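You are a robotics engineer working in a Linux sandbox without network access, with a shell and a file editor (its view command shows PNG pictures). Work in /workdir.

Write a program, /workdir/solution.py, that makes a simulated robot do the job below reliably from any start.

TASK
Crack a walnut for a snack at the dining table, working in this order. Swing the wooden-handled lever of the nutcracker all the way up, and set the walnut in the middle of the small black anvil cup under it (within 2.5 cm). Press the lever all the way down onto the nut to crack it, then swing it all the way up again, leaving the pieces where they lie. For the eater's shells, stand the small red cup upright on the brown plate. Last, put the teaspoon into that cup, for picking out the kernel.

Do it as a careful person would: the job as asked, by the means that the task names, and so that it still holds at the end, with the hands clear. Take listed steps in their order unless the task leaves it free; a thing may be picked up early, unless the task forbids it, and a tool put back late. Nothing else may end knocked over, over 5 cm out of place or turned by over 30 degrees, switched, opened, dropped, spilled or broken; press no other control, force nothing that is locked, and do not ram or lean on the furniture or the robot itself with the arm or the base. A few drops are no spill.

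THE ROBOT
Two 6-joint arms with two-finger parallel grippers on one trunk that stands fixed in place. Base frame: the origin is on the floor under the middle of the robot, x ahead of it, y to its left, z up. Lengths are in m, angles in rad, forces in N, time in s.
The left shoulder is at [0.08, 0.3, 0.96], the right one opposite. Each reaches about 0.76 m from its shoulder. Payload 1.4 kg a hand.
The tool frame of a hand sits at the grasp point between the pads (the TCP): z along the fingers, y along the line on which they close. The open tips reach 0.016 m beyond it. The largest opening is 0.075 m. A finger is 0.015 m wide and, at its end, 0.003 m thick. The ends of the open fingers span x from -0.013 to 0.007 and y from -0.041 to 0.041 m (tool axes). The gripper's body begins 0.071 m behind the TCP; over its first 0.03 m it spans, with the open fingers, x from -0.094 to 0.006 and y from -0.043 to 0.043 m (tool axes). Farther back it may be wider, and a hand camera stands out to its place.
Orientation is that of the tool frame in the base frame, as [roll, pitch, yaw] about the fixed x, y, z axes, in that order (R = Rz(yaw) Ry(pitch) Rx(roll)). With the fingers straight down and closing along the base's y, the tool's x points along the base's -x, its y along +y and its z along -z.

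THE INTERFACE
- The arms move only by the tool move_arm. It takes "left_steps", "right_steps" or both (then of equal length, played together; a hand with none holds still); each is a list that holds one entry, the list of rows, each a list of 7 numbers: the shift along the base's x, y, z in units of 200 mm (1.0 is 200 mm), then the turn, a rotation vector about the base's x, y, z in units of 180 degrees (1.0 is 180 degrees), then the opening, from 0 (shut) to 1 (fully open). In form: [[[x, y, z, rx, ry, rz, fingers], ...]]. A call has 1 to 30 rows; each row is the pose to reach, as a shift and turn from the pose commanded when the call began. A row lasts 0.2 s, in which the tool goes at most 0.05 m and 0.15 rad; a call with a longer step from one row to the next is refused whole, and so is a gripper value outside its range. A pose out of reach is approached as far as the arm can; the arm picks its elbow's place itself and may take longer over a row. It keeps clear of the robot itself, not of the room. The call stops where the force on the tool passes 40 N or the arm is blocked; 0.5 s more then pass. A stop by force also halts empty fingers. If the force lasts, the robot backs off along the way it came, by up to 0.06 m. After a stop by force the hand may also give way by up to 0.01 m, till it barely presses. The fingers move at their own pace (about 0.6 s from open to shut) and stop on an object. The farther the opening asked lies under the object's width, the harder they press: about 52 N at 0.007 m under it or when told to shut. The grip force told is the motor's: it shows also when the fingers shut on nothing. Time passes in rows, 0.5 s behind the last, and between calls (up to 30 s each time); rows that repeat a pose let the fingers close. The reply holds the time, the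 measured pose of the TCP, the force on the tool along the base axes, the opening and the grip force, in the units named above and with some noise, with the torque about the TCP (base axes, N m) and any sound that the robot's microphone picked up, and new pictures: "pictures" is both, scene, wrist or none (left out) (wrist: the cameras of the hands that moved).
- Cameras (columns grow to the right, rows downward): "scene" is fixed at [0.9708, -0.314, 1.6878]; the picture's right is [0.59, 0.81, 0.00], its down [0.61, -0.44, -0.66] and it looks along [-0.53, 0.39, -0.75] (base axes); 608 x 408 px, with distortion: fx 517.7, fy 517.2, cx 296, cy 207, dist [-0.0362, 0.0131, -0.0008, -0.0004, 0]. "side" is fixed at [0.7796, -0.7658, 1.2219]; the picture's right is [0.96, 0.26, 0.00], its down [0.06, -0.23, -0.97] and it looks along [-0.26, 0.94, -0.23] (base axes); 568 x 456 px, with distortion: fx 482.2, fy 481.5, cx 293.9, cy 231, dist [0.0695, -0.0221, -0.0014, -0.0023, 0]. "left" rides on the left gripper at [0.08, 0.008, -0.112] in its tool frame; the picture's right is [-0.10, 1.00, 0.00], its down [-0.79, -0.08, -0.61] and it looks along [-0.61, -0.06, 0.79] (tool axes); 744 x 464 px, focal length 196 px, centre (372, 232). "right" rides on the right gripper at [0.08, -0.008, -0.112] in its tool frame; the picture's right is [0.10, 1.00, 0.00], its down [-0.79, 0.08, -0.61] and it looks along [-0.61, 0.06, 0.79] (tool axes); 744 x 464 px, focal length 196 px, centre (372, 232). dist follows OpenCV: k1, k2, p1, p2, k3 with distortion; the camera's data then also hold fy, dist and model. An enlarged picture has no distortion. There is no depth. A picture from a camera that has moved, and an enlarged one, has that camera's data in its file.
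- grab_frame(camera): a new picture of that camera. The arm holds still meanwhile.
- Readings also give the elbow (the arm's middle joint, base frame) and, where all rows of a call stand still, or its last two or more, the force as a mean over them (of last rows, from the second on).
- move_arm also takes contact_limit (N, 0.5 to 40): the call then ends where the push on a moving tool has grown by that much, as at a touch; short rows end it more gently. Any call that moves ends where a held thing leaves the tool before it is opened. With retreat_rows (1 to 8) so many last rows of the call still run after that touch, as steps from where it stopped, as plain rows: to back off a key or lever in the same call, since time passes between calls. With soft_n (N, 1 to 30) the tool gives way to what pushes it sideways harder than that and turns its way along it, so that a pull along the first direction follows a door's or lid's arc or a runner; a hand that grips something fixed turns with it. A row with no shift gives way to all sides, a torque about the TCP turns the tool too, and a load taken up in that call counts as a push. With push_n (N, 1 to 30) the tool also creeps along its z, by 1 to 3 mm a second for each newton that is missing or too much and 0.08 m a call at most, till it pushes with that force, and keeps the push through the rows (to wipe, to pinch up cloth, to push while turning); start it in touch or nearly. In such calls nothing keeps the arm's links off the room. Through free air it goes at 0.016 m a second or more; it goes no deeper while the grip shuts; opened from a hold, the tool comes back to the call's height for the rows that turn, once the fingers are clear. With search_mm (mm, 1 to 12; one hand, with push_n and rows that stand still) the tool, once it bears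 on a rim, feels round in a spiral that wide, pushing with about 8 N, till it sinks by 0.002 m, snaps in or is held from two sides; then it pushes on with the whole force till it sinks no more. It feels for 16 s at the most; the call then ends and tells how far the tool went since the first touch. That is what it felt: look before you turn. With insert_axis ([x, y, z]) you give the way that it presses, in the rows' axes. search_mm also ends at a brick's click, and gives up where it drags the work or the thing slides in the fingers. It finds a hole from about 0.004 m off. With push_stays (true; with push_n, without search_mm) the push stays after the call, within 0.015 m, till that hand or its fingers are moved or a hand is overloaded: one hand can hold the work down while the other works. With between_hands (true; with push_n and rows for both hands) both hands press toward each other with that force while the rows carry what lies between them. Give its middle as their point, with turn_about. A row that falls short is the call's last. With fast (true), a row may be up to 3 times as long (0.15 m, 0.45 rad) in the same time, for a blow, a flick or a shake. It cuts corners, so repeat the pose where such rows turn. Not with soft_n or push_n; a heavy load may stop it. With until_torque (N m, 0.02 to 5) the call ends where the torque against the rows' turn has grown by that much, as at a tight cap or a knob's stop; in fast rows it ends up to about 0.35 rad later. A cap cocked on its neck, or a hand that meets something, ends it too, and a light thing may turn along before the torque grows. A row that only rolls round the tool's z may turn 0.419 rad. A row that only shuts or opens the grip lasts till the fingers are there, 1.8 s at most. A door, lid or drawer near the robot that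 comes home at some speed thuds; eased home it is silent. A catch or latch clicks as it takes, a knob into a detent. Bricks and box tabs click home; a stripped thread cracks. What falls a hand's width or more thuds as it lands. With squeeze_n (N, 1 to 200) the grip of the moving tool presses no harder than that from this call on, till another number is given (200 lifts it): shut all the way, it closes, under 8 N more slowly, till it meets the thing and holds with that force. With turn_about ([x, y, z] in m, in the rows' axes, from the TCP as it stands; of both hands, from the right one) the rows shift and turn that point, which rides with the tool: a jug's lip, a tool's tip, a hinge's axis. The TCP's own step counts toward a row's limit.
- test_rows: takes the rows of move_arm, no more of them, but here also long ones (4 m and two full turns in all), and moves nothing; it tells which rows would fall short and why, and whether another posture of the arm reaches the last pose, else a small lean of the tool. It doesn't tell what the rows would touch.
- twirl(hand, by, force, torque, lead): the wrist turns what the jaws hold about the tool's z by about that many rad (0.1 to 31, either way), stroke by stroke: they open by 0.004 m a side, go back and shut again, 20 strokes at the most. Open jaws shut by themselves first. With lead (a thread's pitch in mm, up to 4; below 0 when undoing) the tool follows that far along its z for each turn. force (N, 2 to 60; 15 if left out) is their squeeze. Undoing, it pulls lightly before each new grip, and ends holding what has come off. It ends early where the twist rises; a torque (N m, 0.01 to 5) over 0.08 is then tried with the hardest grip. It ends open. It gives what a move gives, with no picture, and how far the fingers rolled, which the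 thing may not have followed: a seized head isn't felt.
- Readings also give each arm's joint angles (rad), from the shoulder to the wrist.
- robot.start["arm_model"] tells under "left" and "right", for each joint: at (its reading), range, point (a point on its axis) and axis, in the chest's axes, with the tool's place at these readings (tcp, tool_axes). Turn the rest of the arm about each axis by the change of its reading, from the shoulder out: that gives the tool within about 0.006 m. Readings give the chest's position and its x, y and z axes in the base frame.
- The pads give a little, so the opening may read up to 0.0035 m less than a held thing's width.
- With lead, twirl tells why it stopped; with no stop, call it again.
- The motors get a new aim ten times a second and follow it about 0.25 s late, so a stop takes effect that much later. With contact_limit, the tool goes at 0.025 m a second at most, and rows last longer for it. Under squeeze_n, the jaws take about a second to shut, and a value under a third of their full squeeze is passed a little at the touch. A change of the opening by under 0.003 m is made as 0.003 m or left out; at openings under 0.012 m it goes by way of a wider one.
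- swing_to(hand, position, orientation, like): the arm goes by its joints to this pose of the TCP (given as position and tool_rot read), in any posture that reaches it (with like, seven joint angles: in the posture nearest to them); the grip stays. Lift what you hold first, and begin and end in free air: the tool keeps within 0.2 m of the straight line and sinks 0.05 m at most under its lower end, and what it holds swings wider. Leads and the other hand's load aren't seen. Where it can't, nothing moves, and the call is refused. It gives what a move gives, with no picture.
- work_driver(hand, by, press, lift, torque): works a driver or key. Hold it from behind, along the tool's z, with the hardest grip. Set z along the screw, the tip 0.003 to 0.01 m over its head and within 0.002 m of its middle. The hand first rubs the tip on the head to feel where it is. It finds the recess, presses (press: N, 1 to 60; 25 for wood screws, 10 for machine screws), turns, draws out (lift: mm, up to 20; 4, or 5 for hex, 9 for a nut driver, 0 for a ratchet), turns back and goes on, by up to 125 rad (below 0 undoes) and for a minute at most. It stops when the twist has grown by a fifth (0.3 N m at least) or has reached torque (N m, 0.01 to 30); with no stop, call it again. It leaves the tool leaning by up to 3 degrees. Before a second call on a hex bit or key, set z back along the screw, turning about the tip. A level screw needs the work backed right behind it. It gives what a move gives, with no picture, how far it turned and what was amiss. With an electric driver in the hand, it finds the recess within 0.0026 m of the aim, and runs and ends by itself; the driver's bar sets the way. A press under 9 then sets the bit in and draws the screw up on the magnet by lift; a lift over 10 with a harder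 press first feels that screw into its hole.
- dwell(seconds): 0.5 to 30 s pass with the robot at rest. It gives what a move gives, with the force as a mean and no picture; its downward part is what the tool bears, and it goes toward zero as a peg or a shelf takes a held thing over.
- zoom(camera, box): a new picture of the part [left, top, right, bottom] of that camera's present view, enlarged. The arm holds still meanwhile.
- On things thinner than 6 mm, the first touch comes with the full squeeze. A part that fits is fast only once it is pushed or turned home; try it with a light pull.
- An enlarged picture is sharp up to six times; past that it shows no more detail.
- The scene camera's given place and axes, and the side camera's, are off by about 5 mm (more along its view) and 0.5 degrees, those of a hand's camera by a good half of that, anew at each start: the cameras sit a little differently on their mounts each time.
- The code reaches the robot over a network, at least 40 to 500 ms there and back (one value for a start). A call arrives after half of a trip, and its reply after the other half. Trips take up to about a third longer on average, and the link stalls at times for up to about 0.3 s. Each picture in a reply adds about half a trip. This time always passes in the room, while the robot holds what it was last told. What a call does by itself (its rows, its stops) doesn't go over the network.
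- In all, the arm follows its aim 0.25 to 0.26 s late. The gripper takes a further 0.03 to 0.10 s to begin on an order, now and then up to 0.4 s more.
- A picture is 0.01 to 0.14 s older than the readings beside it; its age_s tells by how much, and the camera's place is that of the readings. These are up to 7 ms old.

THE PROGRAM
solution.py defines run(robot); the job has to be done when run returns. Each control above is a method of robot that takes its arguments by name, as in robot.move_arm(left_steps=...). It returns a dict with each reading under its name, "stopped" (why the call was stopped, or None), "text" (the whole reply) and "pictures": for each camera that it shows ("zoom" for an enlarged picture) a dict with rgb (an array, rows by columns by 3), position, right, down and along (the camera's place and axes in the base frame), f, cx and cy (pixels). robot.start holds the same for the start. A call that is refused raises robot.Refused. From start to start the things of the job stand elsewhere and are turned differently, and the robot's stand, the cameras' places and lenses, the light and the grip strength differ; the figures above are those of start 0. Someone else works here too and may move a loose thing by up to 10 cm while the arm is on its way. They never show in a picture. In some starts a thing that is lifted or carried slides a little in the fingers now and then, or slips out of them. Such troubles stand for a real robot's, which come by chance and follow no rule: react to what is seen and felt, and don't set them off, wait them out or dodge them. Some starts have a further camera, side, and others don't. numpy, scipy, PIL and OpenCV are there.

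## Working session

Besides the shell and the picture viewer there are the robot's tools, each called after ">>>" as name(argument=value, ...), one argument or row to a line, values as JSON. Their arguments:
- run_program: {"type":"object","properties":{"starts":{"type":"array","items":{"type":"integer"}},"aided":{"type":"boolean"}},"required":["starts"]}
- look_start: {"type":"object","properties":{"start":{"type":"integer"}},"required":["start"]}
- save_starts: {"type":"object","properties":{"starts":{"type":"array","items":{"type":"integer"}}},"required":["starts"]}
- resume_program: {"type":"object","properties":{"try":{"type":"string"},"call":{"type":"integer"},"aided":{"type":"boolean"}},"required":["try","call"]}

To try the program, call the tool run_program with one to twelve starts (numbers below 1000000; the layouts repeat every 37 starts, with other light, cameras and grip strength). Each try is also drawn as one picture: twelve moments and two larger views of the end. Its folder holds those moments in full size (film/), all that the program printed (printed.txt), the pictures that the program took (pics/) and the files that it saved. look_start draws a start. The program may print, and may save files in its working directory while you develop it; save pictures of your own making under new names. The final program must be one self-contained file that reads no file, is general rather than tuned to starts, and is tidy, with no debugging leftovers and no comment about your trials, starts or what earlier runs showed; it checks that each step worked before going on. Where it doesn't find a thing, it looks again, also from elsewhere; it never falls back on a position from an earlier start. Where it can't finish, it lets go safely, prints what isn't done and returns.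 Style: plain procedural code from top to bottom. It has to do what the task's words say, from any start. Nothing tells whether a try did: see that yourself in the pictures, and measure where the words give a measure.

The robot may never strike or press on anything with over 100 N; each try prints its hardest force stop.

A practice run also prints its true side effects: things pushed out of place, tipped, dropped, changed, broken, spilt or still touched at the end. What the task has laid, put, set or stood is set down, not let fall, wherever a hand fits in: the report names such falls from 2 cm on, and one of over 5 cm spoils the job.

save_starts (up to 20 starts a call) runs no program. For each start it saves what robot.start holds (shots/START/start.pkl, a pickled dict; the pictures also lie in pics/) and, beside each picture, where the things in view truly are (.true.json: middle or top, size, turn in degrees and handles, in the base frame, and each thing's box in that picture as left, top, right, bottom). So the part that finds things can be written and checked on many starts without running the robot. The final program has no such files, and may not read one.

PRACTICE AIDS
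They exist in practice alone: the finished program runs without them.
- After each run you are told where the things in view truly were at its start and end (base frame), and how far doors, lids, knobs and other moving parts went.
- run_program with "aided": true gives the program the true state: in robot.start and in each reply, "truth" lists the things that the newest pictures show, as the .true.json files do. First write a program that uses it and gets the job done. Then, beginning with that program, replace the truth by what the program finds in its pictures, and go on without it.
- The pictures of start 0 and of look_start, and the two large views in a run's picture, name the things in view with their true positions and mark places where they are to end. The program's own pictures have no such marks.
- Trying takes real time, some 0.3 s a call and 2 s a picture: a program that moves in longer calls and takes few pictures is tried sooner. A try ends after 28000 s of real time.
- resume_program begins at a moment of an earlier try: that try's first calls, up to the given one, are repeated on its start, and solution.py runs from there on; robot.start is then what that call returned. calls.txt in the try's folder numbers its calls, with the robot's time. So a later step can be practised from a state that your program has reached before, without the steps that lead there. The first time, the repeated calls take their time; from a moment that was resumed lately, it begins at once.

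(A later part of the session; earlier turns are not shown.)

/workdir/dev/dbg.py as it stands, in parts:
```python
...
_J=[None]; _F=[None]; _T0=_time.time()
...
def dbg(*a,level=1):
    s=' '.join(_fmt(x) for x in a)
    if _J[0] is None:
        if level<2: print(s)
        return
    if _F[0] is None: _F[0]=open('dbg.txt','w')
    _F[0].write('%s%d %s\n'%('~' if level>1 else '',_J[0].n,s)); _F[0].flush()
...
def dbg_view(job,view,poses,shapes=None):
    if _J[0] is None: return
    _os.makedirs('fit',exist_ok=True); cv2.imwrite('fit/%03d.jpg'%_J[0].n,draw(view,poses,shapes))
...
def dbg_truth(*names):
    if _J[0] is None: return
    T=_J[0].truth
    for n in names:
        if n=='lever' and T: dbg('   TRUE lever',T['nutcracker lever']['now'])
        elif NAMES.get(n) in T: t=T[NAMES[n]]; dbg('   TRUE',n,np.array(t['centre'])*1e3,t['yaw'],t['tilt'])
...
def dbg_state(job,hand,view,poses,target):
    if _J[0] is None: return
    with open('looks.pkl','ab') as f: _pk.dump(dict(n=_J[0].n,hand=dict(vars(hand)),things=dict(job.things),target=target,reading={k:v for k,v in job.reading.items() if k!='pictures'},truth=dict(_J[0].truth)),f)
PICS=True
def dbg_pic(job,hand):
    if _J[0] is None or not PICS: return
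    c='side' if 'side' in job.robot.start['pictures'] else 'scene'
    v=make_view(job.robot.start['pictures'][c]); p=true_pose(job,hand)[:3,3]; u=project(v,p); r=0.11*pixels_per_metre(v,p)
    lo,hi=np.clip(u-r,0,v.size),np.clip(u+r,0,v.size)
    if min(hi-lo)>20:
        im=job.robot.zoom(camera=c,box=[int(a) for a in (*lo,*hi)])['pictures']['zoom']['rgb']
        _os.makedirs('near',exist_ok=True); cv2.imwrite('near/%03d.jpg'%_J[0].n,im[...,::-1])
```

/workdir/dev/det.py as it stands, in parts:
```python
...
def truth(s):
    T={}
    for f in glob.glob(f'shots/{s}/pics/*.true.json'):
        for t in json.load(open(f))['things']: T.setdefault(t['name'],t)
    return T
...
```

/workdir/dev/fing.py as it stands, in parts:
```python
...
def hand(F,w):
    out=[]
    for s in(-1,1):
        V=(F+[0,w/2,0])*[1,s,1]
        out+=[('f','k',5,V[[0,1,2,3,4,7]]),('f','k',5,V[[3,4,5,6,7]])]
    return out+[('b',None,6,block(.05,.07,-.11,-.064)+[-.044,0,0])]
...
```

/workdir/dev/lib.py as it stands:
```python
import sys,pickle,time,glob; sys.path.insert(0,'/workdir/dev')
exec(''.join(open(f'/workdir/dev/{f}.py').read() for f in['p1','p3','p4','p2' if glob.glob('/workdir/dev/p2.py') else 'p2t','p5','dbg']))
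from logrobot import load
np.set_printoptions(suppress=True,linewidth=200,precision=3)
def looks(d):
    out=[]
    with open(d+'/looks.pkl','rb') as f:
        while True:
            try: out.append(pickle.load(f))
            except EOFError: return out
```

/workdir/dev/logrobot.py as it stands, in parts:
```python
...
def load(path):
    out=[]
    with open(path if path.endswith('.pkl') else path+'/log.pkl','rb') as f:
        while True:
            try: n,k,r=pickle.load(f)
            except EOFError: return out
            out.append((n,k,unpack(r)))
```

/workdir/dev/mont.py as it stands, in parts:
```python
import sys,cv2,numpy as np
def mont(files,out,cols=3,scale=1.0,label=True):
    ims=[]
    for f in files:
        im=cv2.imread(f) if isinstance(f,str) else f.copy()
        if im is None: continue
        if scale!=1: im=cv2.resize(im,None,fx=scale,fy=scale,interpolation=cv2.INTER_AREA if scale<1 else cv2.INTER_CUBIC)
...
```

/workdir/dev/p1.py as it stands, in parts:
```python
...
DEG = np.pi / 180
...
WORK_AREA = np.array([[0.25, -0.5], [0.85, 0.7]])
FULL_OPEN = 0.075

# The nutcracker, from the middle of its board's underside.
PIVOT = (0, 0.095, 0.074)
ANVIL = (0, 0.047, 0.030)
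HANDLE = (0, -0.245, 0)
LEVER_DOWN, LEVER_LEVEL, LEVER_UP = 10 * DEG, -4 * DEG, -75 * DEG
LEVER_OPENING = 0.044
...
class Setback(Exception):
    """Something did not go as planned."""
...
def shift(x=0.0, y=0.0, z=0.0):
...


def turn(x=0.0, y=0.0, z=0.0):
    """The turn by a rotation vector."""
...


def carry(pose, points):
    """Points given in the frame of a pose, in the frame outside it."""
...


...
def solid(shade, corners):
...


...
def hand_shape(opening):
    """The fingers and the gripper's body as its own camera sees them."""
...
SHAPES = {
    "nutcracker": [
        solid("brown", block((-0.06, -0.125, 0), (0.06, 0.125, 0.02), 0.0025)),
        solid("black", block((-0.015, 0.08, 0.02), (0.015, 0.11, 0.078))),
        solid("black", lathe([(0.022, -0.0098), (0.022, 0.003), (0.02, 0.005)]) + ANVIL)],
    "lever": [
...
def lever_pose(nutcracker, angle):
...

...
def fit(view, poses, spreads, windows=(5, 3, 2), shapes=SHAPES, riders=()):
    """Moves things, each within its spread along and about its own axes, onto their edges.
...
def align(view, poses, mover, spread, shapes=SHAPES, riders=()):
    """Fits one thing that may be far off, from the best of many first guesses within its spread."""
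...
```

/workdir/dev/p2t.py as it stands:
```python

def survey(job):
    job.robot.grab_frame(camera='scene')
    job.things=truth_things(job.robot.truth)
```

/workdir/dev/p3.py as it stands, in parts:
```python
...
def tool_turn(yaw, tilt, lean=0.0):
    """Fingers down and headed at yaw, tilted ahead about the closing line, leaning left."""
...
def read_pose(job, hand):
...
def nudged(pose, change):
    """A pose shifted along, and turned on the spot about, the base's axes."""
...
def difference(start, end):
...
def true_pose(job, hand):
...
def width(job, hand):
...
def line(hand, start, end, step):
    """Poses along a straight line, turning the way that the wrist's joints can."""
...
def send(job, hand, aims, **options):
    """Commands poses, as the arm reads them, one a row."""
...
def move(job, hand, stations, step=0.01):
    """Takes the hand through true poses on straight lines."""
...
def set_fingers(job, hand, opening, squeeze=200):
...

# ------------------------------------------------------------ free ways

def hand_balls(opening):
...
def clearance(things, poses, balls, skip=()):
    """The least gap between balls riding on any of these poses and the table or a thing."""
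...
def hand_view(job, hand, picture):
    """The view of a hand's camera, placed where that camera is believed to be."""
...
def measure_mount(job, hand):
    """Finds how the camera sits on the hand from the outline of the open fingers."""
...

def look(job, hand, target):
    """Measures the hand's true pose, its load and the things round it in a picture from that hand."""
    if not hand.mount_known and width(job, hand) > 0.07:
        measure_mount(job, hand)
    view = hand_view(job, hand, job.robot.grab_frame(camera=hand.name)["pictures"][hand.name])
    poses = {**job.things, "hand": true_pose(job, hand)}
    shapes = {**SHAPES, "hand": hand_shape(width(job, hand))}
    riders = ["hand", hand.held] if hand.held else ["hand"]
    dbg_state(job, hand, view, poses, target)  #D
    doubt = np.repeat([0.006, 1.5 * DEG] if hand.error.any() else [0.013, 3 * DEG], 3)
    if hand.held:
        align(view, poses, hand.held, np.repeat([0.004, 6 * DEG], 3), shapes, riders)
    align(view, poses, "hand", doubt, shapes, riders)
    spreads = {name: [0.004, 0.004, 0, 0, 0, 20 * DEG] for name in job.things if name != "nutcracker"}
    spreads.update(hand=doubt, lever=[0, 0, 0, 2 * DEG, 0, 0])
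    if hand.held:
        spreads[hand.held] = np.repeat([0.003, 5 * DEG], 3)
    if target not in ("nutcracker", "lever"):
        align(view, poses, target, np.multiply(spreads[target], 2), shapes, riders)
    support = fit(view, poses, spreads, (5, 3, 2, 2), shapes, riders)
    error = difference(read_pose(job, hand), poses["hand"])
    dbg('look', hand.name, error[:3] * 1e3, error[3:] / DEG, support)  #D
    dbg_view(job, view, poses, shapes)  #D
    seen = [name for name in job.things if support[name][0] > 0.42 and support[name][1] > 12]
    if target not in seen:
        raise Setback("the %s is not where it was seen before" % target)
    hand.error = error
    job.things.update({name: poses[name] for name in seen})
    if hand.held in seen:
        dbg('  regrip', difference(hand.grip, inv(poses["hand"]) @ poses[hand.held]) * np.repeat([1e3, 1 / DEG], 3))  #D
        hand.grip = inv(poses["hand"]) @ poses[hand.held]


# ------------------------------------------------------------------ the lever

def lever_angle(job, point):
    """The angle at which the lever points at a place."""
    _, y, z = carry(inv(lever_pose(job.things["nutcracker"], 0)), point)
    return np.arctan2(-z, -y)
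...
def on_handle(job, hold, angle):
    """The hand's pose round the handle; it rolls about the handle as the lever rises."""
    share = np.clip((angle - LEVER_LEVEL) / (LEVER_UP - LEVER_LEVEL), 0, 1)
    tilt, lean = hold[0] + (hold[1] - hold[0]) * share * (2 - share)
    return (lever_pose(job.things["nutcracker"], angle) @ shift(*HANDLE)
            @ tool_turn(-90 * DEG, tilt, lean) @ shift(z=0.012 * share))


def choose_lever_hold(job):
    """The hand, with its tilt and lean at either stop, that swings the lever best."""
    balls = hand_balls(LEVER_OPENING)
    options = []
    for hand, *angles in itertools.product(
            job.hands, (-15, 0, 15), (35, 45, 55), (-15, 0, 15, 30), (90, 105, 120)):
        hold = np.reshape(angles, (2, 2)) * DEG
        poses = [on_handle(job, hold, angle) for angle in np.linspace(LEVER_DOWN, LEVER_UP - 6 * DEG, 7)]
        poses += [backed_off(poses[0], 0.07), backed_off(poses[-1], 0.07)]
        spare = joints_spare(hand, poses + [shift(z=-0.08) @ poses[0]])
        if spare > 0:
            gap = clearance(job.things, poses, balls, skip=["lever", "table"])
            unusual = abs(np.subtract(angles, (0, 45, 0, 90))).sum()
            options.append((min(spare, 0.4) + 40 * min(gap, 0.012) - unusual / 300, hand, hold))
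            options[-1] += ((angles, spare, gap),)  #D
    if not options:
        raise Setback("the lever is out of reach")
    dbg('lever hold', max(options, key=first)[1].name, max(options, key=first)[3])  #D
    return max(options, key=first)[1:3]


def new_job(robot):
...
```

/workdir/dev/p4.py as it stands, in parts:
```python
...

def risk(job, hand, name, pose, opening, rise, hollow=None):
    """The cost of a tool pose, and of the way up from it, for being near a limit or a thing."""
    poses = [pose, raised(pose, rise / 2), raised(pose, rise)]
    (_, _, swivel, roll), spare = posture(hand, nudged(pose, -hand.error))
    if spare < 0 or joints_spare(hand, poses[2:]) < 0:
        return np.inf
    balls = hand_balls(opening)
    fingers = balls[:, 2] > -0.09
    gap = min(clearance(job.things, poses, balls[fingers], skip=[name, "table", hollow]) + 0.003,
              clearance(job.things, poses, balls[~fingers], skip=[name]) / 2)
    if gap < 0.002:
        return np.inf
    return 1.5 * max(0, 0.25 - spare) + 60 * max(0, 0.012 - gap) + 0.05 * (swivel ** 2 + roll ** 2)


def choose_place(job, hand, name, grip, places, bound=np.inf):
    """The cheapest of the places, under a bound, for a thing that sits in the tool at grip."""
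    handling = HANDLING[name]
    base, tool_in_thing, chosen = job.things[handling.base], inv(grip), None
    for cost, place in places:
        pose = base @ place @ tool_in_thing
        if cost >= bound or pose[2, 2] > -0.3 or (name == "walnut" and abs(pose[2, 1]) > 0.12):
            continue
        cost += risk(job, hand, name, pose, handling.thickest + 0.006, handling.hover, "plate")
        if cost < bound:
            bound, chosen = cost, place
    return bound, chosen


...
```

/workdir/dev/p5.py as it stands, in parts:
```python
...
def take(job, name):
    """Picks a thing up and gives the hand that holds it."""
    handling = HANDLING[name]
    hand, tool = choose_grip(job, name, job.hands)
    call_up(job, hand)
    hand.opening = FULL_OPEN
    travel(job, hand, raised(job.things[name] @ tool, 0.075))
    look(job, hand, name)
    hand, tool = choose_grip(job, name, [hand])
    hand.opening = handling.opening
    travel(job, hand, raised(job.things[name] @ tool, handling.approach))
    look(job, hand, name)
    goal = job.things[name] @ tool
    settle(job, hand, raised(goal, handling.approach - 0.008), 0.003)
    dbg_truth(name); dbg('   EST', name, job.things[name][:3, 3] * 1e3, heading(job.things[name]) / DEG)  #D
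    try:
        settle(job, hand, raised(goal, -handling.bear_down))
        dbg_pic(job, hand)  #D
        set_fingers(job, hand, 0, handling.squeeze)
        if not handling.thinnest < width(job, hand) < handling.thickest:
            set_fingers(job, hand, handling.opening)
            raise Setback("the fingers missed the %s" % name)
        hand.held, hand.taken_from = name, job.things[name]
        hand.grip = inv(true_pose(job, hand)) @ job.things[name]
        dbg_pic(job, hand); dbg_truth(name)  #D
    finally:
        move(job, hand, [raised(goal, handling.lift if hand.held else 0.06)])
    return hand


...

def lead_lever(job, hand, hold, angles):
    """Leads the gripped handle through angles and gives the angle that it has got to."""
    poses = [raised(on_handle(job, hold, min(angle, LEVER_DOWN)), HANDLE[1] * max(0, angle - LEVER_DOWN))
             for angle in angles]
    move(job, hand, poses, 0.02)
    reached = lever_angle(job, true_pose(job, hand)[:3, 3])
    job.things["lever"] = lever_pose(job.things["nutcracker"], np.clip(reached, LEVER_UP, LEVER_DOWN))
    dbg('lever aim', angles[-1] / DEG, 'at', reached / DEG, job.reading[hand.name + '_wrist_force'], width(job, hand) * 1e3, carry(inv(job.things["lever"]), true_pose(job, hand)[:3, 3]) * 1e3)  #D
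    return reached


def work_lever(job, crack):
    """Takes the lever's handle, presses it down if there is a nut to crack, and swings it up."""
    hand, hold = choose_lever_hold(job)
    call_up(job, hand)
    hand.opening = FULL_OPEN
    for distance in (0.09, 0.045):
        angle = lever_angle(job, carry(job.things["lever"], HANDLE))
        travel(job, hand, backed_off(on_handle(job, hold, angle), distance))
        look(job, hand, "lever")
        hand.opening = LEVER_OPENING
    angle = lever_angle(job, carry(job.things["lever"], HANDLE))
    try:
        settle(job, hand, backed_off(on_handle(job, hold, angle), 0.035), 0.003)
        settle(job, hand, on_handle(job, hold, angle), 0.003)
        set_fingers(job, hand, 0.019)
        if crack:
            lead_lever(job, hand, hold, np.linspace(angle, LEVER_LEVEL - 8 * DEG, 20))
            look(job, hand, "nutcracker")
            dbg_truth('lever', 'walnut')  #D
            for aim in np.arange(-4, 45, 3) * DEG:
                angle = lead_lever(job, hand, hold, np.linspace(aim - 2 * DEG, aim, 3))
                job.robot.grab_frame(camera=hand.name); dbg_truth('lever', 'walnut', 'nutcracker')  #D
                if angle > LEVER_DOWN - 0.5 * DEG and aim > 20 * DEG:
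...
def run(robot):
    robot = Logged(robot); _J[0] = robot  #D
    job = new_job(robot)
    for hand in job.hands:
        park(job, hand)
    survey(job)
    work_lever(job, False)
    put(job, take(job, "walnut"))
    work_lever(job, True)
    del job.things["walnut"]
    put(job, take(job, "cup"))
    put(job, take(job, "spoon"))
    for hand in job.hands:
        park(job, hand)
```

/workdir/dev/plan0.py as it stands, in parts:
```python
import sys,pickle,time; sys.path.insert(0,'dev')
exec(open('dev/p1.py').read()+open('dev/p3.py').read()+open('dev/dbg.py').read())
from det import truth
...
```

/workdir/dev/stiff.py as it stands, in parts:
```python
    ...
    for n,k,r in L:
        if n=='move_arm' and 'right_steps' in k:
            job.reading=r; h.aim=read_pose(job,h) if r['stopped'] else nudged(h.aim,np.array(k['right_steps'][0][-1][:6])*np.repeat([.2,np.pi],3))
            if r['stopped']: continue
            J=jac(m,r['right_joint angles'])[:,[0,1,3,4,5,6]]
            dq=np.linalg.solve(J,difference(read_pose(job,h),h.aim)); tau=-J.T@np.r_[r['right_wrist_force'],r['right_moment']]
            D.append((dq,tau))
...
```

```bash
cd /workdir && python3 - <<'EOF'
p=open('dev/p3.py').read()
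p=p.replace('''    return (lever_pose(job.things["nutcracker"], angle) @ shift(*HANDLE)
            @ tool_turn(-90 * DEG, tilt, lean) @ shift(z=0.012 * share))''','''    return lever_pose(job.things["nutcracker"], angle) @ shift(*HANDLE) @ tool_turn(-90 * DEG, tilt, lean)''')
p=p.replace('''# ------------------------------------------------------------ free ways
''','''def press_down(job, hand, force):
    """Aims each soft joint so far beyond its place that the hand pushes straight down."""
    model, pose = job.robot.start["arm_model"][hand.name], read_pose(job, hand)
    actual = aimed = shift(*job.reading["chest position"])
    for angle, at, point, axis, stiffness in zip(job.reading[hand.name + "_joint angles"], model["at"],
                                                 np.array(model["point"]), np.array(model["axis"]), STIFFNESS):
        torque = np.cross(pose[:3, 3] - carry(actual, point), (0, 0, -force)) @ actual[:3, :3] @ axis
        actual = actual @ shift(*point) @ turn(*axis * (angle - at)) @ shift(*-point)
        aimed = aimed @ shift(*point) @ turn(*axis * (angle - at + torque / stiffness)) @ shift(*-point)
    aims = line(hand, hand.aim, aimed @ inv(actual) @ pose, 0.008)
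    send(job, hand, aims + aims[-1:] * 2)


# ------------------------------------------------------------ free ways
''')
open('dev/p3.py','w').write(p)
p=open('dev/p1.py').read()
p=p.replace('FULL_OPEN = 0.075\n','FULL_OPEN = 0.075\nSTIFFNESS = (80, 80, 80, 80, 10, 10, 10)  # of the joints, N m per rad\n')
open('dev/p1.py','w').write(p)
p=open('dev/p4.py').read()
a=p.index('    fingers = balls'); b=p.index('def choose_place')
p=p[:a]+'''    tips, wrist = balls[:, 2] > -0.025, balls[:, 2] < -0.09
    gap = min(clearance(job.things, poses, balls[tips], skip=[name, "table", base]) + 0.005,
              clearance(job.things, poses, balls[~tips & ~wrist], skip=[name]),
              clearance(job.things, poses, balls[wrist], skip=[name]) * 0.6)
    if gap < 0.002:
        return np.inf
    return 1.5 * max(0, 0.25 - spare) + 60 * max(0, 0.015 - gap) + 0.05 * (swivel ** 2 + roll ** 2)


'''+p[b:]
p=p.replace('hollow=None','base=None').replace('handling.hover, "plate")','handling.hover, handling.base)')
open('dev/p4.py','w').write(p)
p=open('dev/p5.py').read()
a=p.index('def lead_lever'); b=p.index('def work_lever')
p=p[:a]+'''def lead_lever(job, hand, hold, end):
    """Leads the gripped handle along its arc to an angle."""
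    start = lever_angle(job, true_pose(job, hand)[:3, 3])
    angles = np.linspace(start, end, 2 + int(abs(end - start) / (3 * DEG)))[1:]
    move(job, hand, [on_handle(job, hold, angle) for angle in angles], 0.02)
    reached = lever_angle(job, true_pose(job, hand)[:3, 3])
    job.things["lever"] = lever_pose(job.things["nutcracker"], np.clip(reached, LEVER_UP, LEVER_DOWN))
    dbg('lever aim', end / DEG, 'at', reached / DEG, job.reading[hand.name + '_wrist_force'], width(job, hand) * 1e3, carry(inv(job.things["lever"]), true_pose(job, hand)[:3, 3]) * 1e3); dbg_truth('lever', 'nutcracker')  #D


'''+p[b:]
a=p.index('        set_fingers(job, hand, 0.019)'); b=p.index('    finally:\n        set_fingers(job, hand, LEVER_OPENING + 0.006)')
p=p[:a]+'''        set_fingers(job, hand, 0, 7)
        if crack:
            lead_lever(job, hand, hold, 2 * DEG)
            set_fingers(job, hand, 0)
            for force in (6, 9, 12, 15, 18, 21, 24, 27, 30, 33, 15, 0):
                press_down(job, hand, force)
                dbg('press', force, lever_angle(job, true_pose(job, hand)[:3, 3]) / DEG, job.reading[hand.name + '_wrist_force'], job.reading[hand.name + '_moment'], _J[0].truth['nutcracker lever']['now'], _J[0].truth['lever nutcracker']['centre'], _J[0].truth['lever nutcracker']['tilt'])  #D
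            dbg_pic(job, hand)  #D
            set_fingers(job, hand, 0, 7)
        lead_lever(job, hand, hold, LEVER_UP - 2 * DEG)
        lead_lever(job, hand, hold, LEVER_UP)
'''+p[b:]
p=p.replace('    del job.things["walnut"]\n','    del job.things["walnut"]\n    dbg_zoom(job, carry(job.things["nutcracker"], ANVIL))  #D\n')
p+='    dbg_zoom(job, job.things["plate"][:3, 3])  #D\n'
open('dev/p5.py','w').write(p)
p=open('dev/dbg.py').read()
p=p.replace("def dbg_pic(job,hand):\n","def dbg_pic(job,hand): dbg_zoom(job,true_pose(job,hand)[:3,3])\ndef dbg_zoom(job,p):\n").replace("; p=true_pose(job,hand)[:3,3]; u","; u")
open('dev/dbg.py','w').write(p)
EOF
cd dev && cat p1.py p3.py p4.py p2t.py p5.py dbg.py > ../solution.py && cd .. && python3 -c "import solution"; export OMP_NUM_THREADS=1 OPENBLAS_NUM_THREADS=1;  python3 dev/plan1.py walnut 6
```

```text
0 grip walnut right (0.0725,0.278,[13.3 33.6 23.2 30.7],[28.6 53.9 13.4 9.6],[0.0 -15.0 45.0])
6 grip walnut right (0.066,0.274,[55.0 35.4 19.9 25.6],[40.6 54.9 3.6 2.5],[0.0 15.0 -135.0])
12 grip walnut right (0.0552,0.281,[20.7 38.5 11.7 14.2],[23.5 53.0 17.4 12.7],[0.0 -15.0 45.0])
18 grip walnut right (0.0795,0.276,[44.0 31.5 -26.0 -35.5],[33.2 54.4 9.6 6.8],[0.0 15.0 -135.0])
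24 grip walnut right (0.0859,0.281,[7.8 29.7 28.1 39.6],[23.5 53.0 17.4 12.7],[0.0 -15.0 45.0])
30 grip walnut right (0.0597,0.281,[30.1 37.2 -15.8 -19.7],[23.5 53.0 17.4 12.7],[0.0 -15.0 45.0])
36 grip walnut right (0.21,0.278,[35.7 3.6 -39.9 -84.4],[24.6 53.4 13.9 14.8],[0.0 15.0 -150.0])
0.9859464168548584
```

>>> run_program(
  starts=[1,0],
  aided=true,
)

```text
start 1: the program crashed; ended at 61 s after 32 calls; force stops 0; side effects: walnut is still touched; picture: runs/008_start1/film.png
truly, at the start (base frame, m): nutcracker lever middle [0.6, -0.14, 0.803], turned to 10.0 degrees (shut -75.0, open 10.0); walnut middle [0.504, -0.076, 0.775], turned 144.0 degrees; nutcracker anvil top [0.6, -0.018, 0.79], turned 90.0 degrees; custard cup middle [0.496, 0.214, 0.783], turned 119.0 degrees; nut dish middle [0.707, 0.219, 0.772], turned -83.0 degrees; teaspoon middle [0.454, 0.028, 0.762], turned -127.0 degrees; beeswax candle middle [0.7, 0.37, 0.797], turned 90.0 degrees; lever nutcracker middle [0.6, -0.065, 0.799], turned 0.0 degrees; beeswax candle middle [0.77, 0.43, 0.797], turned 90.0 degrees
truly, at the end (base frame, m): nutcracker lever middle [0.606, -0.018, 1.001], turned to -75.0 degrees (shut -75.0, open 10.0); walnut middle [0.61, -0.026, 0.843], turned 177.0 degrees; nutcracker anvil top [0.606, -0.02, 0.79], turned 94.0 degrees; custard cup middle [0.496, 0.214, 0.783], turned 119.0 degrees; nut dish middle [0.707, 0.219, 0.772], turned -83.0 degrees; teaspoon middle [0.454, 0.028, 0.762], turned -127.0 degrees; lever nutcracker middle [0.61, -0.067, 0.799], turned 4.0 degrees; used porridge bowl middle [1.0, 0.02, 0.791], turned 90.0 degrees; beeswax candle middle [0.7, 0.37, 0.797], turned 90.0 degrees; wooden spoon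 middle [-0.135, 0.7, 0.918], turned 90.0 degrees
truly, parts that move: nutcracker lever turns from -75 (shut) to 10 (open) degrees: 10 at the start, -75 to 10 on the way, -75 at the end
Traceback (most recent call last):
  File "solution.py", line 901, in run
    put(job, take(job, "walnut"))
    ~~~^^^^^^^^^^^^^^^^^^^^^^^^^^
  File "solution.py", line 835, in put
    travel(job, hand, over_place(height))
                      ~~~~~~~~~~^^^^^^^^
  File "solution.py", line 830, in over_place
    raise Setback("the %s cannot be brought to its place in this grip" % name)
<run_path>.Setback: the walnut cannot be brought to its place in this grip

start 0: the program crashed; ended at 122 s after 63 calls; force stops 0; side effects: none; picture: runs/008_start0/film.png
truly, at the start (base frame, m): nutcracker lever middle [0.6, -0.09, 0.803], turned to 10.0 degrees (shut -75.0, open 10.0); walnut middle [0.464, -0.155, 0.775], turned 51.0 degrees; nutcracker anvil top [0.6, 0.032, 0.79], turned 90.0 degrees; custard cup middle [0.47, 0.329, 0.783], turned 138.0 degrees; nut dish middle [0.686, 0.263, 0.772], turned -2.0 degrees; teaspoon middle [0.486, 0.122, 0.762], turned -100.0 degrees; beeswax candle middle [0.7, 0.42, 0.797], turned 90.0 degrees; lever nutcracker middle [0.6, -0.015, 0.799], turned 0.0 degrees; beeswax candle middle [0.77, 0.48, 0.797], turned 90.0 degrees
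truly, at the end (base frame, m): nutcracker lever middle [0.596, -0.093, 0.818], turned to 5.0 degrees (shut -75.0, open 10.0); walnut middle [0.601, 0.037, 0.805], turned 58.0 degrees; nutcracker anvil top [0.599, 0.031, 0.79], turned 88.0 degrees; custard cup middle [0.47, 0.329, 0.783], turned 138.0 degrees; nut dish middle [0.686, 0.263, 0.772], turned -2.0 degrees; teaspoon middle [0.486, 0.122, 0.762], turned -100.0 degrees; lever nutcracker middle [0.598, -0.016, 0.799], turned -2.0 degrees
truly, parts that move: nutcracker lever turns from -75 (shut) to 10 (open) degrees: 10 at the start, -75 to 10 on the way, 5 at the end
Traceback (most recent call last):
  File "solution.py", line 902, in run
    work_lever(job, True)
    ~~~~~~~~~~^^^^^^^^^^^
  File "solution.py", line 883, in work_lever
    press_down(job, hand, force)
    ~~~~~~~~~~^^^^^^^^^^^^^^^^^^
  File "solution.py", line 493, in press_down
    send(job, hand, aims + aims[-1:] * 2)
    ~~~~^^^^^^^^^^^^^^^^^^^^^^^^^^^^^^^^^
  File "solution.py", line 452, in send
    raise Setback(stopped)
<run_path>.Setback: stopped in row 6 (right hand): the arm was blocked; the commanded pose is now the measured one
```

```bash
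cd /workdir && grep -v '^~' runs/008_start1/dbg.txt | tail -n +11 | cut -c1-190; echo; grep -v '^~' runs/008_start0/dbg.txt| tail -n +11 | cut -c1-190; tail -12 runs/008_start0/calls.txt | cut -c1-400
```

```text
13 fingers 0 21.8 5.3
15 lever aim -77 at -75.8 (-6.4,-5.4,-1) 23.7 [-2.5 -249.1 3.7]
15    TRUE lever -75
15    TRUE nutcracker [610.0 -67.0 799.0] 4 0
16 lever aim -75 at -75.2 (-2,1,0.1) 23 [-1.3 -249.7 0.8]
16    TRUE lever -75
16    TRUE nutcracker [610.0 -67.0 799.0] 4 0
17 fingers 0.05 50.2 0.1
18 grip walnut right (0.134,0.276,[34.3 25.5 -31.9 -47.9],[24.6 53.4 13.9 14.8],[0.0 15.0 -150.0])
18 travel right [498.3 -73.8 852.2] way 0 23.9
20 look right [-14.5 5.3 -8.3] [-1.9 3.5 -0.2] nut:(0.838,435) pla:(0.566,186) wal:(0.648,73) spo:(0.199,74) lev:(0.72,48)
20 grip walnut right (0.0818,0.229,[34.9 30.1 -27.7 -38.7],[23.5 53.0 17.4 12.7],[0.0 15.0 -135.0])
20 travel right [487.0 -66.2 819.2] way 0 6.32
22 look right [-12.8 3.6 -10.4] [-2.2 2.5 0.3] nut:(0.82,349) pla:(0.493,193) cup:(0.61,53) wal:(0.652,67) spo:(0.227,128) lev:(0.0732,11)
24   settled [0.3 0.0 0.7] (3.1,1.8,-1.2)
24    TRUE walnut [504.0 -76.0 775.0] 144 14
24    EST walnut [492.4 -68.0 774.5] -168
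26   settled [0.2 -0.3 0.8] (-0.4,0.2,1.6)
28 fingers 0 36.2 15
29    TRUE walnut [504.0 -77.0 775.0] 144 14
30   place 0.215 [0.0 15.0 -135.0] [23.5 53.1 17.5 12.7]
30 travel right [595.4 -22.7 842.5] way 0 2
32 look right [-5.5 -2.5 -12.9] [-1.8 -1.0 -0.1] nut:(0.594,346) pla:(0.351,104) cup:(0.696,144) wal:(0.506,65) spo:(0.831,65) lev:(0.682,35)
32   regrip [11.6 0.3 -12.4 -7.7 2.0 -13.8]
32    TRUE walnut [610.0 -26.0 843.0] 177 1
32    EST walnut [591.9 -35.1 839.1]

13 fingers 0 21.8 5.2
15 lever aim -77 at -75.7 (-10.7,-10,-0.8) 22.8 [0.1 -251.4 3.1]
15    TRUE lever -75
15    TRUE nutcracker [602.0 -15.0 799.0] 1 0
16 lever aim -75 at -75.1 (2.5,3,1.6) 21.8 [1.5 -252.5 0.6]
16    TRUE lever -75
16    TRUE nutcracker [602.0 -15.0 799.0] 1 0
17 fingers 0.05 49.8 0
18 grip walnut right (0.0519,0.278,[17.5 39.4 7.7 9.2],[28.6 53.9 13.4 9.6],[0.0 -15.0 45.0])
18 travel right [456.2 -159.0 852.2] way 0 24.1
20 look right [-6.7 -1.7 -8.8] [0.1 1.6 -0.7] nut:(0.782,223) pla:(0.413,72) cup:(0.9,82) wal:(0.681,69) spo:(0.236,91) lev:(0.427,20)
20 grip walnut right (0.0588,0.254,[15.6 37.6 14.7 18.2],[28.6 53.9 13.4 9.6],[0.0 -15.0 45.0])
20 travel right [452.3 -160.3 819.2] way 0 6.28
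22 look right [-9.4 -2.7 -5.5] [0.0 2.1 -1.1] nut:(0.814,188) pla:(0.33,44) cup:(0.722,72) wal:(0.662,69) spo:(0.0355,80) lev:(0.56,27)
23   settled [1.0 0.0 -2.2] (-3.7,0.2,1.3)
23    TRUE walnut [464.0 -155.0 775.0] 51 14
23    EST walnut [455.5 -156.7 774.5] 41.4
25   settled [0.6 -0.3 0.1] (-1.1,0,3.2)
27 fingers 0 30.4 14.7
28    TRUE walnut [465.0 -155.0 775.0] 50 15
29   place 0.168 [0.0 -15.0 45.0] [28.6 54.0 13.8 9.7]
29 travel right [594.0 27.8 842.3] way 0 2
31 look right [-0.8 -8.8 -11.9] [-0.3 1.7 -0.7] nut:(0.661,356) pla:(0.25,120) cup:(0.708,123) wal:(0.55,60) spo:(0.784,157) lev:(0.696,23)
31   regrip [8.8 -3.6 -10.5 -3.0 -0.2 -8.1]
31    TRUE walnut [612.0 26.0 844.0] 54 24
31    EST walnut [602.1 10.2 839.6]
31   place 0.764 [0.0 -15.0 75.0] [24.7 44.0 36.8 25.7]
31 travel right [598.0 39.8 828.8] way 0 2
33 look right [-1.2 -10.9 -9.8] [-0.4 2.3 -1.1] nut:(0.641,329) pla:(0.197,106) cup:(0.583,92) wal:(0.485,51) spo:(0.732,148) lev:(0.766,29)
33   regrip [-5.2 2.5 6.0 1.6 14.2 0.4]
33    TRUE walnut [604.0 38.0 840.0] 73 27
33    EST walnut [600.9 27.3 836.6]
33   place 0.274 [0.0 0.0 60.0] [26.5 50.2 23.9 13.9]
36   settled [0.7 0.8 2.7] (5.7,2.9,-2.5)
38   settled [0.3 1.1 -0.8] (-7.1,-3.1,1.2)
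39    TRUE walnut [605.0 43.0 808.0] 61 25
39    EST walnut [599.7 30.9 806.3]
40 fingers 0.0463 46.1 0
41    TRUE walnut [603.0 41.0 807.0] 61 29
42 lever hold right ((0,45,0,90),0.18,0.00975)
42 travel right [510.0 23.5 1072.4] way 0 8.13
44 look right [2.7 0.9 -10.8] [-3.2 1.7 3.0] lev:(0.842,202)
44 travel right [555.0 23.4 1072.4] way 0 10.6
46 look right [2.4 5.7 -9.4] [-2.8 1.3 3.0] lev:(0.879,173)
48   settled [-0.2 -0.8 -0.7] (-4.8,-2.6,-1.1)
50   settled [0.3 -0.7 -0.8] (-4.5,-4.6,-0.8)
51 fingers 0 21.8 5.5
53 lever aim 2 at 2.01 (0,0.7,1.1) 22.1 [-3.6 -241.4 0.0]
53    TRUE lever 2.3
53    TRUE nutcracker [600.0 -16.0 799.0] -1 0
54 fingers 0 21.6 48.9
55 press 6 4.11 (2.3,1.4,1.8) (0.15,-0.34,-0.01) 3.8 (0.599,-0.016,0.799) 0
56 press 9 5.72 (2.6,1,5.2) (0.21,-0.45,-0.12) 4.9 (0.599,-0.016,0.799) 0
57 press 12 6.77 (2.3,2.1,9.1) (0.17,-0.23,-0.09) 5.6 (0.599,-0.016,0.799) 0
58 press 15 7.6 (3,0.2,12.1) (0.11,-0.21,0.02) 5.9 (0.599,-0.016,0.799) 0
59 press 18 8.54 (-1.7,-0.5,16) (0.19,-0.57,-0.12) 6.2 (0.599,-0.016,0.799) 0
60 press 21 9.22 (-0.9,0.1,19.5) (0.05,-0.34,-0.07) 6.5 (0.599,-0.016,0.799) 0
61 STOP stopped in row 6 (right hand): the arm was blocked; the commanded pose is now the measured one
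62 fingers 0.05 50.5 0.5
52 100.1 s move_arm
53 102.4 s move_arm
54 103.7 s move_arm
55 106.4 s move_arm
56 108.5 s move_arm
57 110.5 s move_arm
58 112.4 s move_arm
59 114.3 s move_arm
60 116.2 s move_arm
61 118.6 s move_arm
62 120.1 s move_arm
63 122.2 s move_arm
```

```bash
cd /workdir && cat > dev/t.py <<'EOF'
from lib import *
L=load('runs/008_start0'); job=new_job(SimpleNamespace(start=L[0][2])); h=job.hands[1]
for i,(n,k,r) in enumerate(L):
    if n=='move_arm' and 'right_steps' in k:
        job.reading=r; h.aim=nudged(h.aim,np.array(k['right_steps'][0][-1][:6])*np.repeat([.2,np.pi],3))
        if i>53: print(i,len(k['right_steps'][0]),difference(read_pose(job,h),h.aim),r['right_joint angles'],r['right_wrist_force'])
        if r['stopped']: h.aim=read_pose(job,h); print(r['text'][:900])
EOF
python3 dev/t.py; python3 - <<'EOF'
import cv2,sys; sys.path.insert(0,'/workdir/dev')
from mont import mont
mont([cv2.imread(f)[110:310,230:520] for f in ['/workdir/runs/008_start1/fit/032.jpg','/workdir/runs/008_start0/fit/031.jpg','/workdir/runs/008_start0/fit/033.jpg','/workdir/runs/007_start0/fit/033.jpg']],'/workdir/dev/m.jpg',2,2.4)
EOF
```

```text
54 3 [ 0.004 -0.003 -0.     0.022 -0.005 -0.024] [0.202, 0.66, 0.0, 1.887, -0.201, 1.693, 1.777] [0.4, 0.6, 0.5]
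55 10 [-0.032 -0.009 -0.04  -0.053  0.155  0.004] [0.204, 0.675, 0.0, 1.888, -0.201, 1.691, 1.775] [2.3, 1.4, 1.8]
56 7 [-0.052 -0.014 -0.062 -0.087  0.239  0.021] [0.206, 0.688, 0.0, 1.894, -0.208, 1.689, 1.787] [2.6, 1.0, 5.2]
57 7 [-0.075 -0.019 -0.082 -0.112  0.33   0.021] [0.206, 0.696, 0.0, 1.897, -0.215, 1.688, 1.792] [2.3, 2.1, 9.1]
58 6 [-0.097 -0.026 -0.1   -0.136  0.414  0.026] [0.208, 0.703, 0.0, 1.901, -0.225, 1.686, 1.794] [3.0, 0.2, 12.1]
59 6 [-0.119 -0.03  -0.114 -0.159  0.489  0.037] [0.208, 0.709, 0.0, 1.904, -0.223, 1.686, 1.798] [-1.7, -0.5, 16.0]
60 6 [-0.143 -0.036 -0.127 -0.185  0.574  0.041] [0.208, 0.716, 0.0, 1.906, -0.227, 1.684, 1.801] [-0.9, 0.1, 19.5]
61 6 [-0.175 -0.044 -0.154 -0.227  0.719  0.049] [0.208, 0.7, 0.0, 1.922, -0.293, 1.681, 1.801] [-8.9, -3.3, 4.8]
time_s: 118.6
left_position: [0.203, 0.4029, 0.9708]
left_tool_rot: [-3.142, 0.005, -2.527]
left_wrist_force: [0.1, -0.8, -1.0]
left_mean force: [2.36, 0.69, 1.11]
left_moment: [0.0, -0.03, 0.01]
left_gripper_width: 0.075
left_finger_force: 0.0
left_joint angles: [-0.621, -0.202, 0.0, 2.042, 1.297, 1.571, -0.005]
left_elbow: [0.0328, 0.2809, 1.219]
right_position: [0.5909, -0.1636, 0.8182]
right_tool_rot: [2.328, -0.093, 1.539]
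right_wrist_force: [-8.9, -3.3, 4.8]
right_mean force: [1.27, 0.1, 20.87]
right_moment: [0.01, -0.42, 0.03]
right_gripper_width: 0.0214
right_finger_force: 48.8
right_joint angles: [0.208, 0.7, 0.0, 1.922, -0.293, 1.681, 1.801]
right_elbow: [0.2461, -0.2609, 1.1622]
right joints allow a turn about the tool's z of: [0.175, -3.84]
chest position: [-0.0002, 0.0, 0.96]
chest axes: [[1.0, -0.0001, 0.0002], [0.0001, 1.0, 0.0], [-0.0002, 0.0, 1.0]]
stops so far: 1
stoppe
62 3 [ 0.005  0.001  0.011  0.01  -0.035 -0.   ] [0.208, 0.714, 0.0, 1.92, -0.267, 1.682, 1.801] [-4.8, -1.7, 1.8]
63 7 [ 0.007  0.003  0.023  0.019 -0.073 -0.002] [0.227, 0.487, 0.0, 2.105, -0.15, 1.696, 1.812] [3.4, 0.8, -4.1]
```

View /workdir/dev/m.jpg

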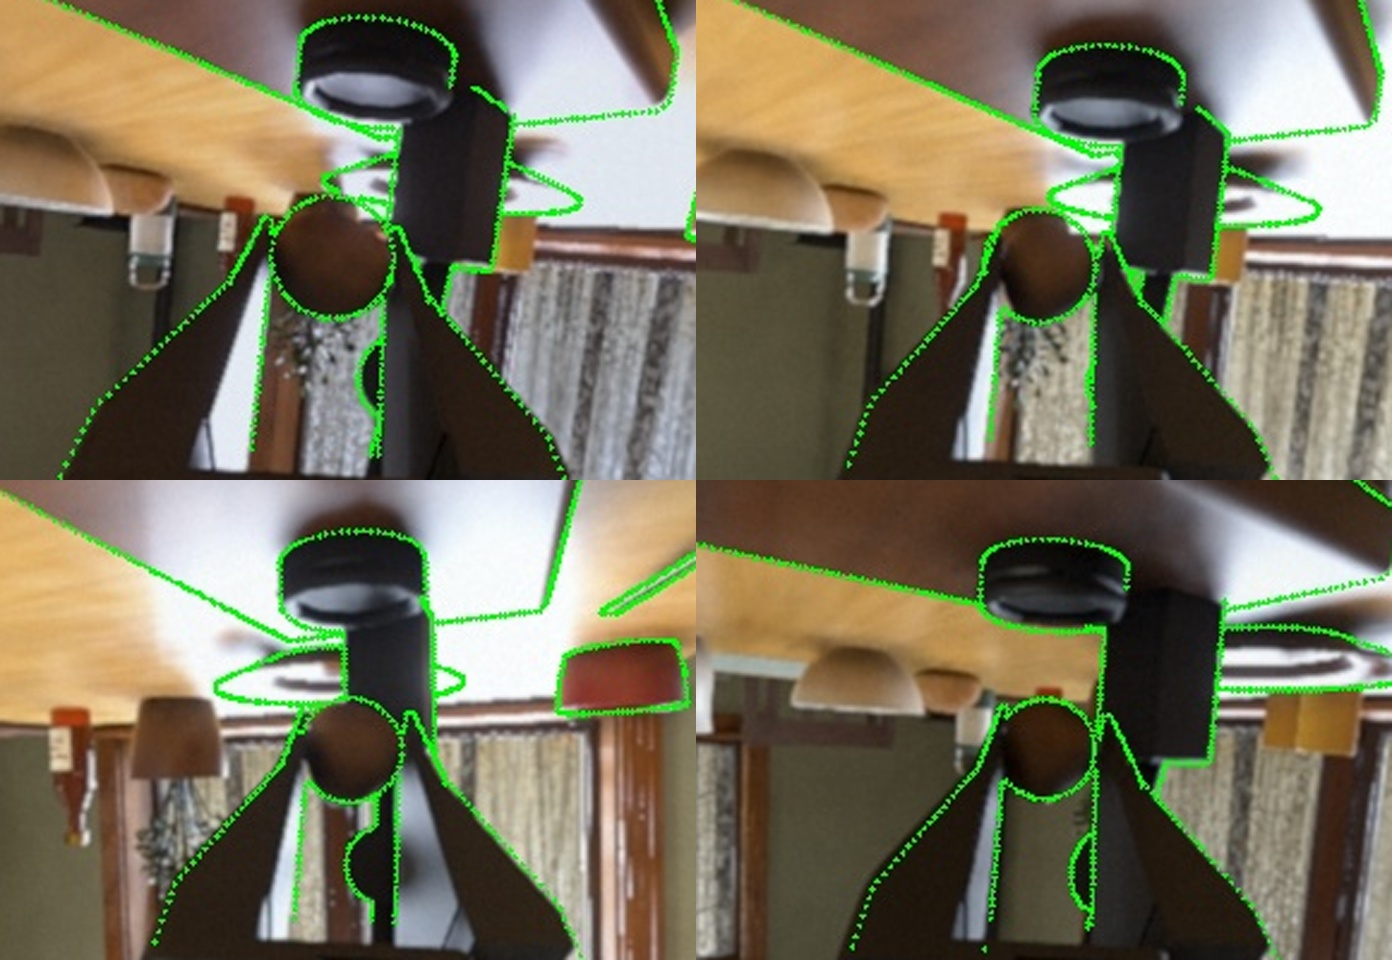

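```bash
cd /workdir && python3 - <<'EOF'
p=open('dev/p3.py').read()
p=p.replace('(-15, 0, 15), (35, 45, 55), (-15','(-15, 0, 15), (10, 18, 26, 34), (-15').replace('(0, 45, 0, 90))).sum()','(0, 10, 0, 90)) * (1, 5, 1, 1)).sum()').replace('poses + [shift(z=-0.08) @ poses[0]]','poses').replace('min(spare, 0.4)','2 * min(spare, 0.2)')
a=p.index('def look('); b=p.index('# ------------------------------------------------------------------ the lever')
p=p[:a]+'''def look(job, hand, target):
    """Measures the hand's true pose, its load and the things round it in a picture from that hand."""
    if not hand.mount_known and width(job, hand) > 0.07:
        measure_mount(job, hand)
    view = hand_view(job, hand, job.robot.grab_frame(camera=hand.name)["pictures"][hand.name])
    poses = {name: pose for name, pose in job.things.items() if name != hand.held}
    spreads = {name: np.array([0.004, 0.004, 0, 0, 0, 20 * DEG]) for name in poses if name != "nutcracker"}
    spreads["lever"] = np.array([0, 0, 0, 2 * DEG, 0, 0])
    spreads["hand"] = np.repeat([0.006, 1.5 * DEG] if hand.error.any() else [0.013, 3 * DEG], 3)
    poses["hand"] = true_pose(job, hand)
    shapes = {**SHAPES, "hand": hand_shape(width(job, hand))}
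    riders = ["hand"]
    dbg_state(job, hand, view, poses, target)  #D
    if hand.held:
        riders.append("load")
        poses["load"] = shift(*poses["hand"][:3, 3] - view.pose[:3, 3]) @ view.pose
        seat = inv(poses["load"]) @ poses["hand"] @ hand.grip
        shapes["load"] = [solid(part.shade, carry(seat, part.corners)) for part in SHAPES[hand.held]]
        spreads["load"] = np.array([0.002, 0.004, 0, 6 * DEG, 3 * DEG, 3 * DEG])
        align(view, poses, "load", spreads["load"], shapes, riders)
    align(view, poses, "hand", spreads["hand"], shapes, riders)
    if target not in ("nutcracker", "lever"):
        align(view, poses, target, 2 * spreads[target], shapes, riders)
    support = fit(view, poses, spreads, (5, 3, 2, 2), shapes, riders)
    error = difference(read_pose(job, hand), poses["hand"])
    dbg('look', hand.name, error[:3] * 1e3, error[3:] / DEG, support)  #D
    dbg_view(job, view, poses, shapes)  #D
    seen = [name for name, (share, count) in support.items() if share > 0.42 and count > 12]
    if target not in seen:
        raise Setback("the %s is not where it was seen before" % target)
    hand.error = error
    job.things.update({name: poses[name] for name in seen if name not in riders})
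    if "load" in seen:
        dbg('  regrip', difference(hand.grip, inv(poses["hand"]) @ poses["load"] @ seat) * np.repeat([1e3, 1 / DEG], 3))  #D
        hand.grip = inv(poses["hand"]) @ poses["load"] @ seat


'''+p[b:]
open('dev/p3.py','w').write(p)
p=open('dev/p5.py').read()
p=p.replace('(6, 9, 12, 15, 18, 21, 24, 27, 30, 33, 15, 0)','(6, 12, 18, 22, 26, 30, 33, 36, 39, 15, 0)')
p=p.replace('''                press_down(job, hand, force)
''','''                try: press_down(job, hand, force)
                except Setback: pass
''')
open('dev/p5.py','w').write(p)
EOF
cd dev && cat p1.py p3.py p4.py p2t.py p5.py dbg.py > ../solution.py && cd .. && python3 -c "import solution"
```

```text
(no output)
```

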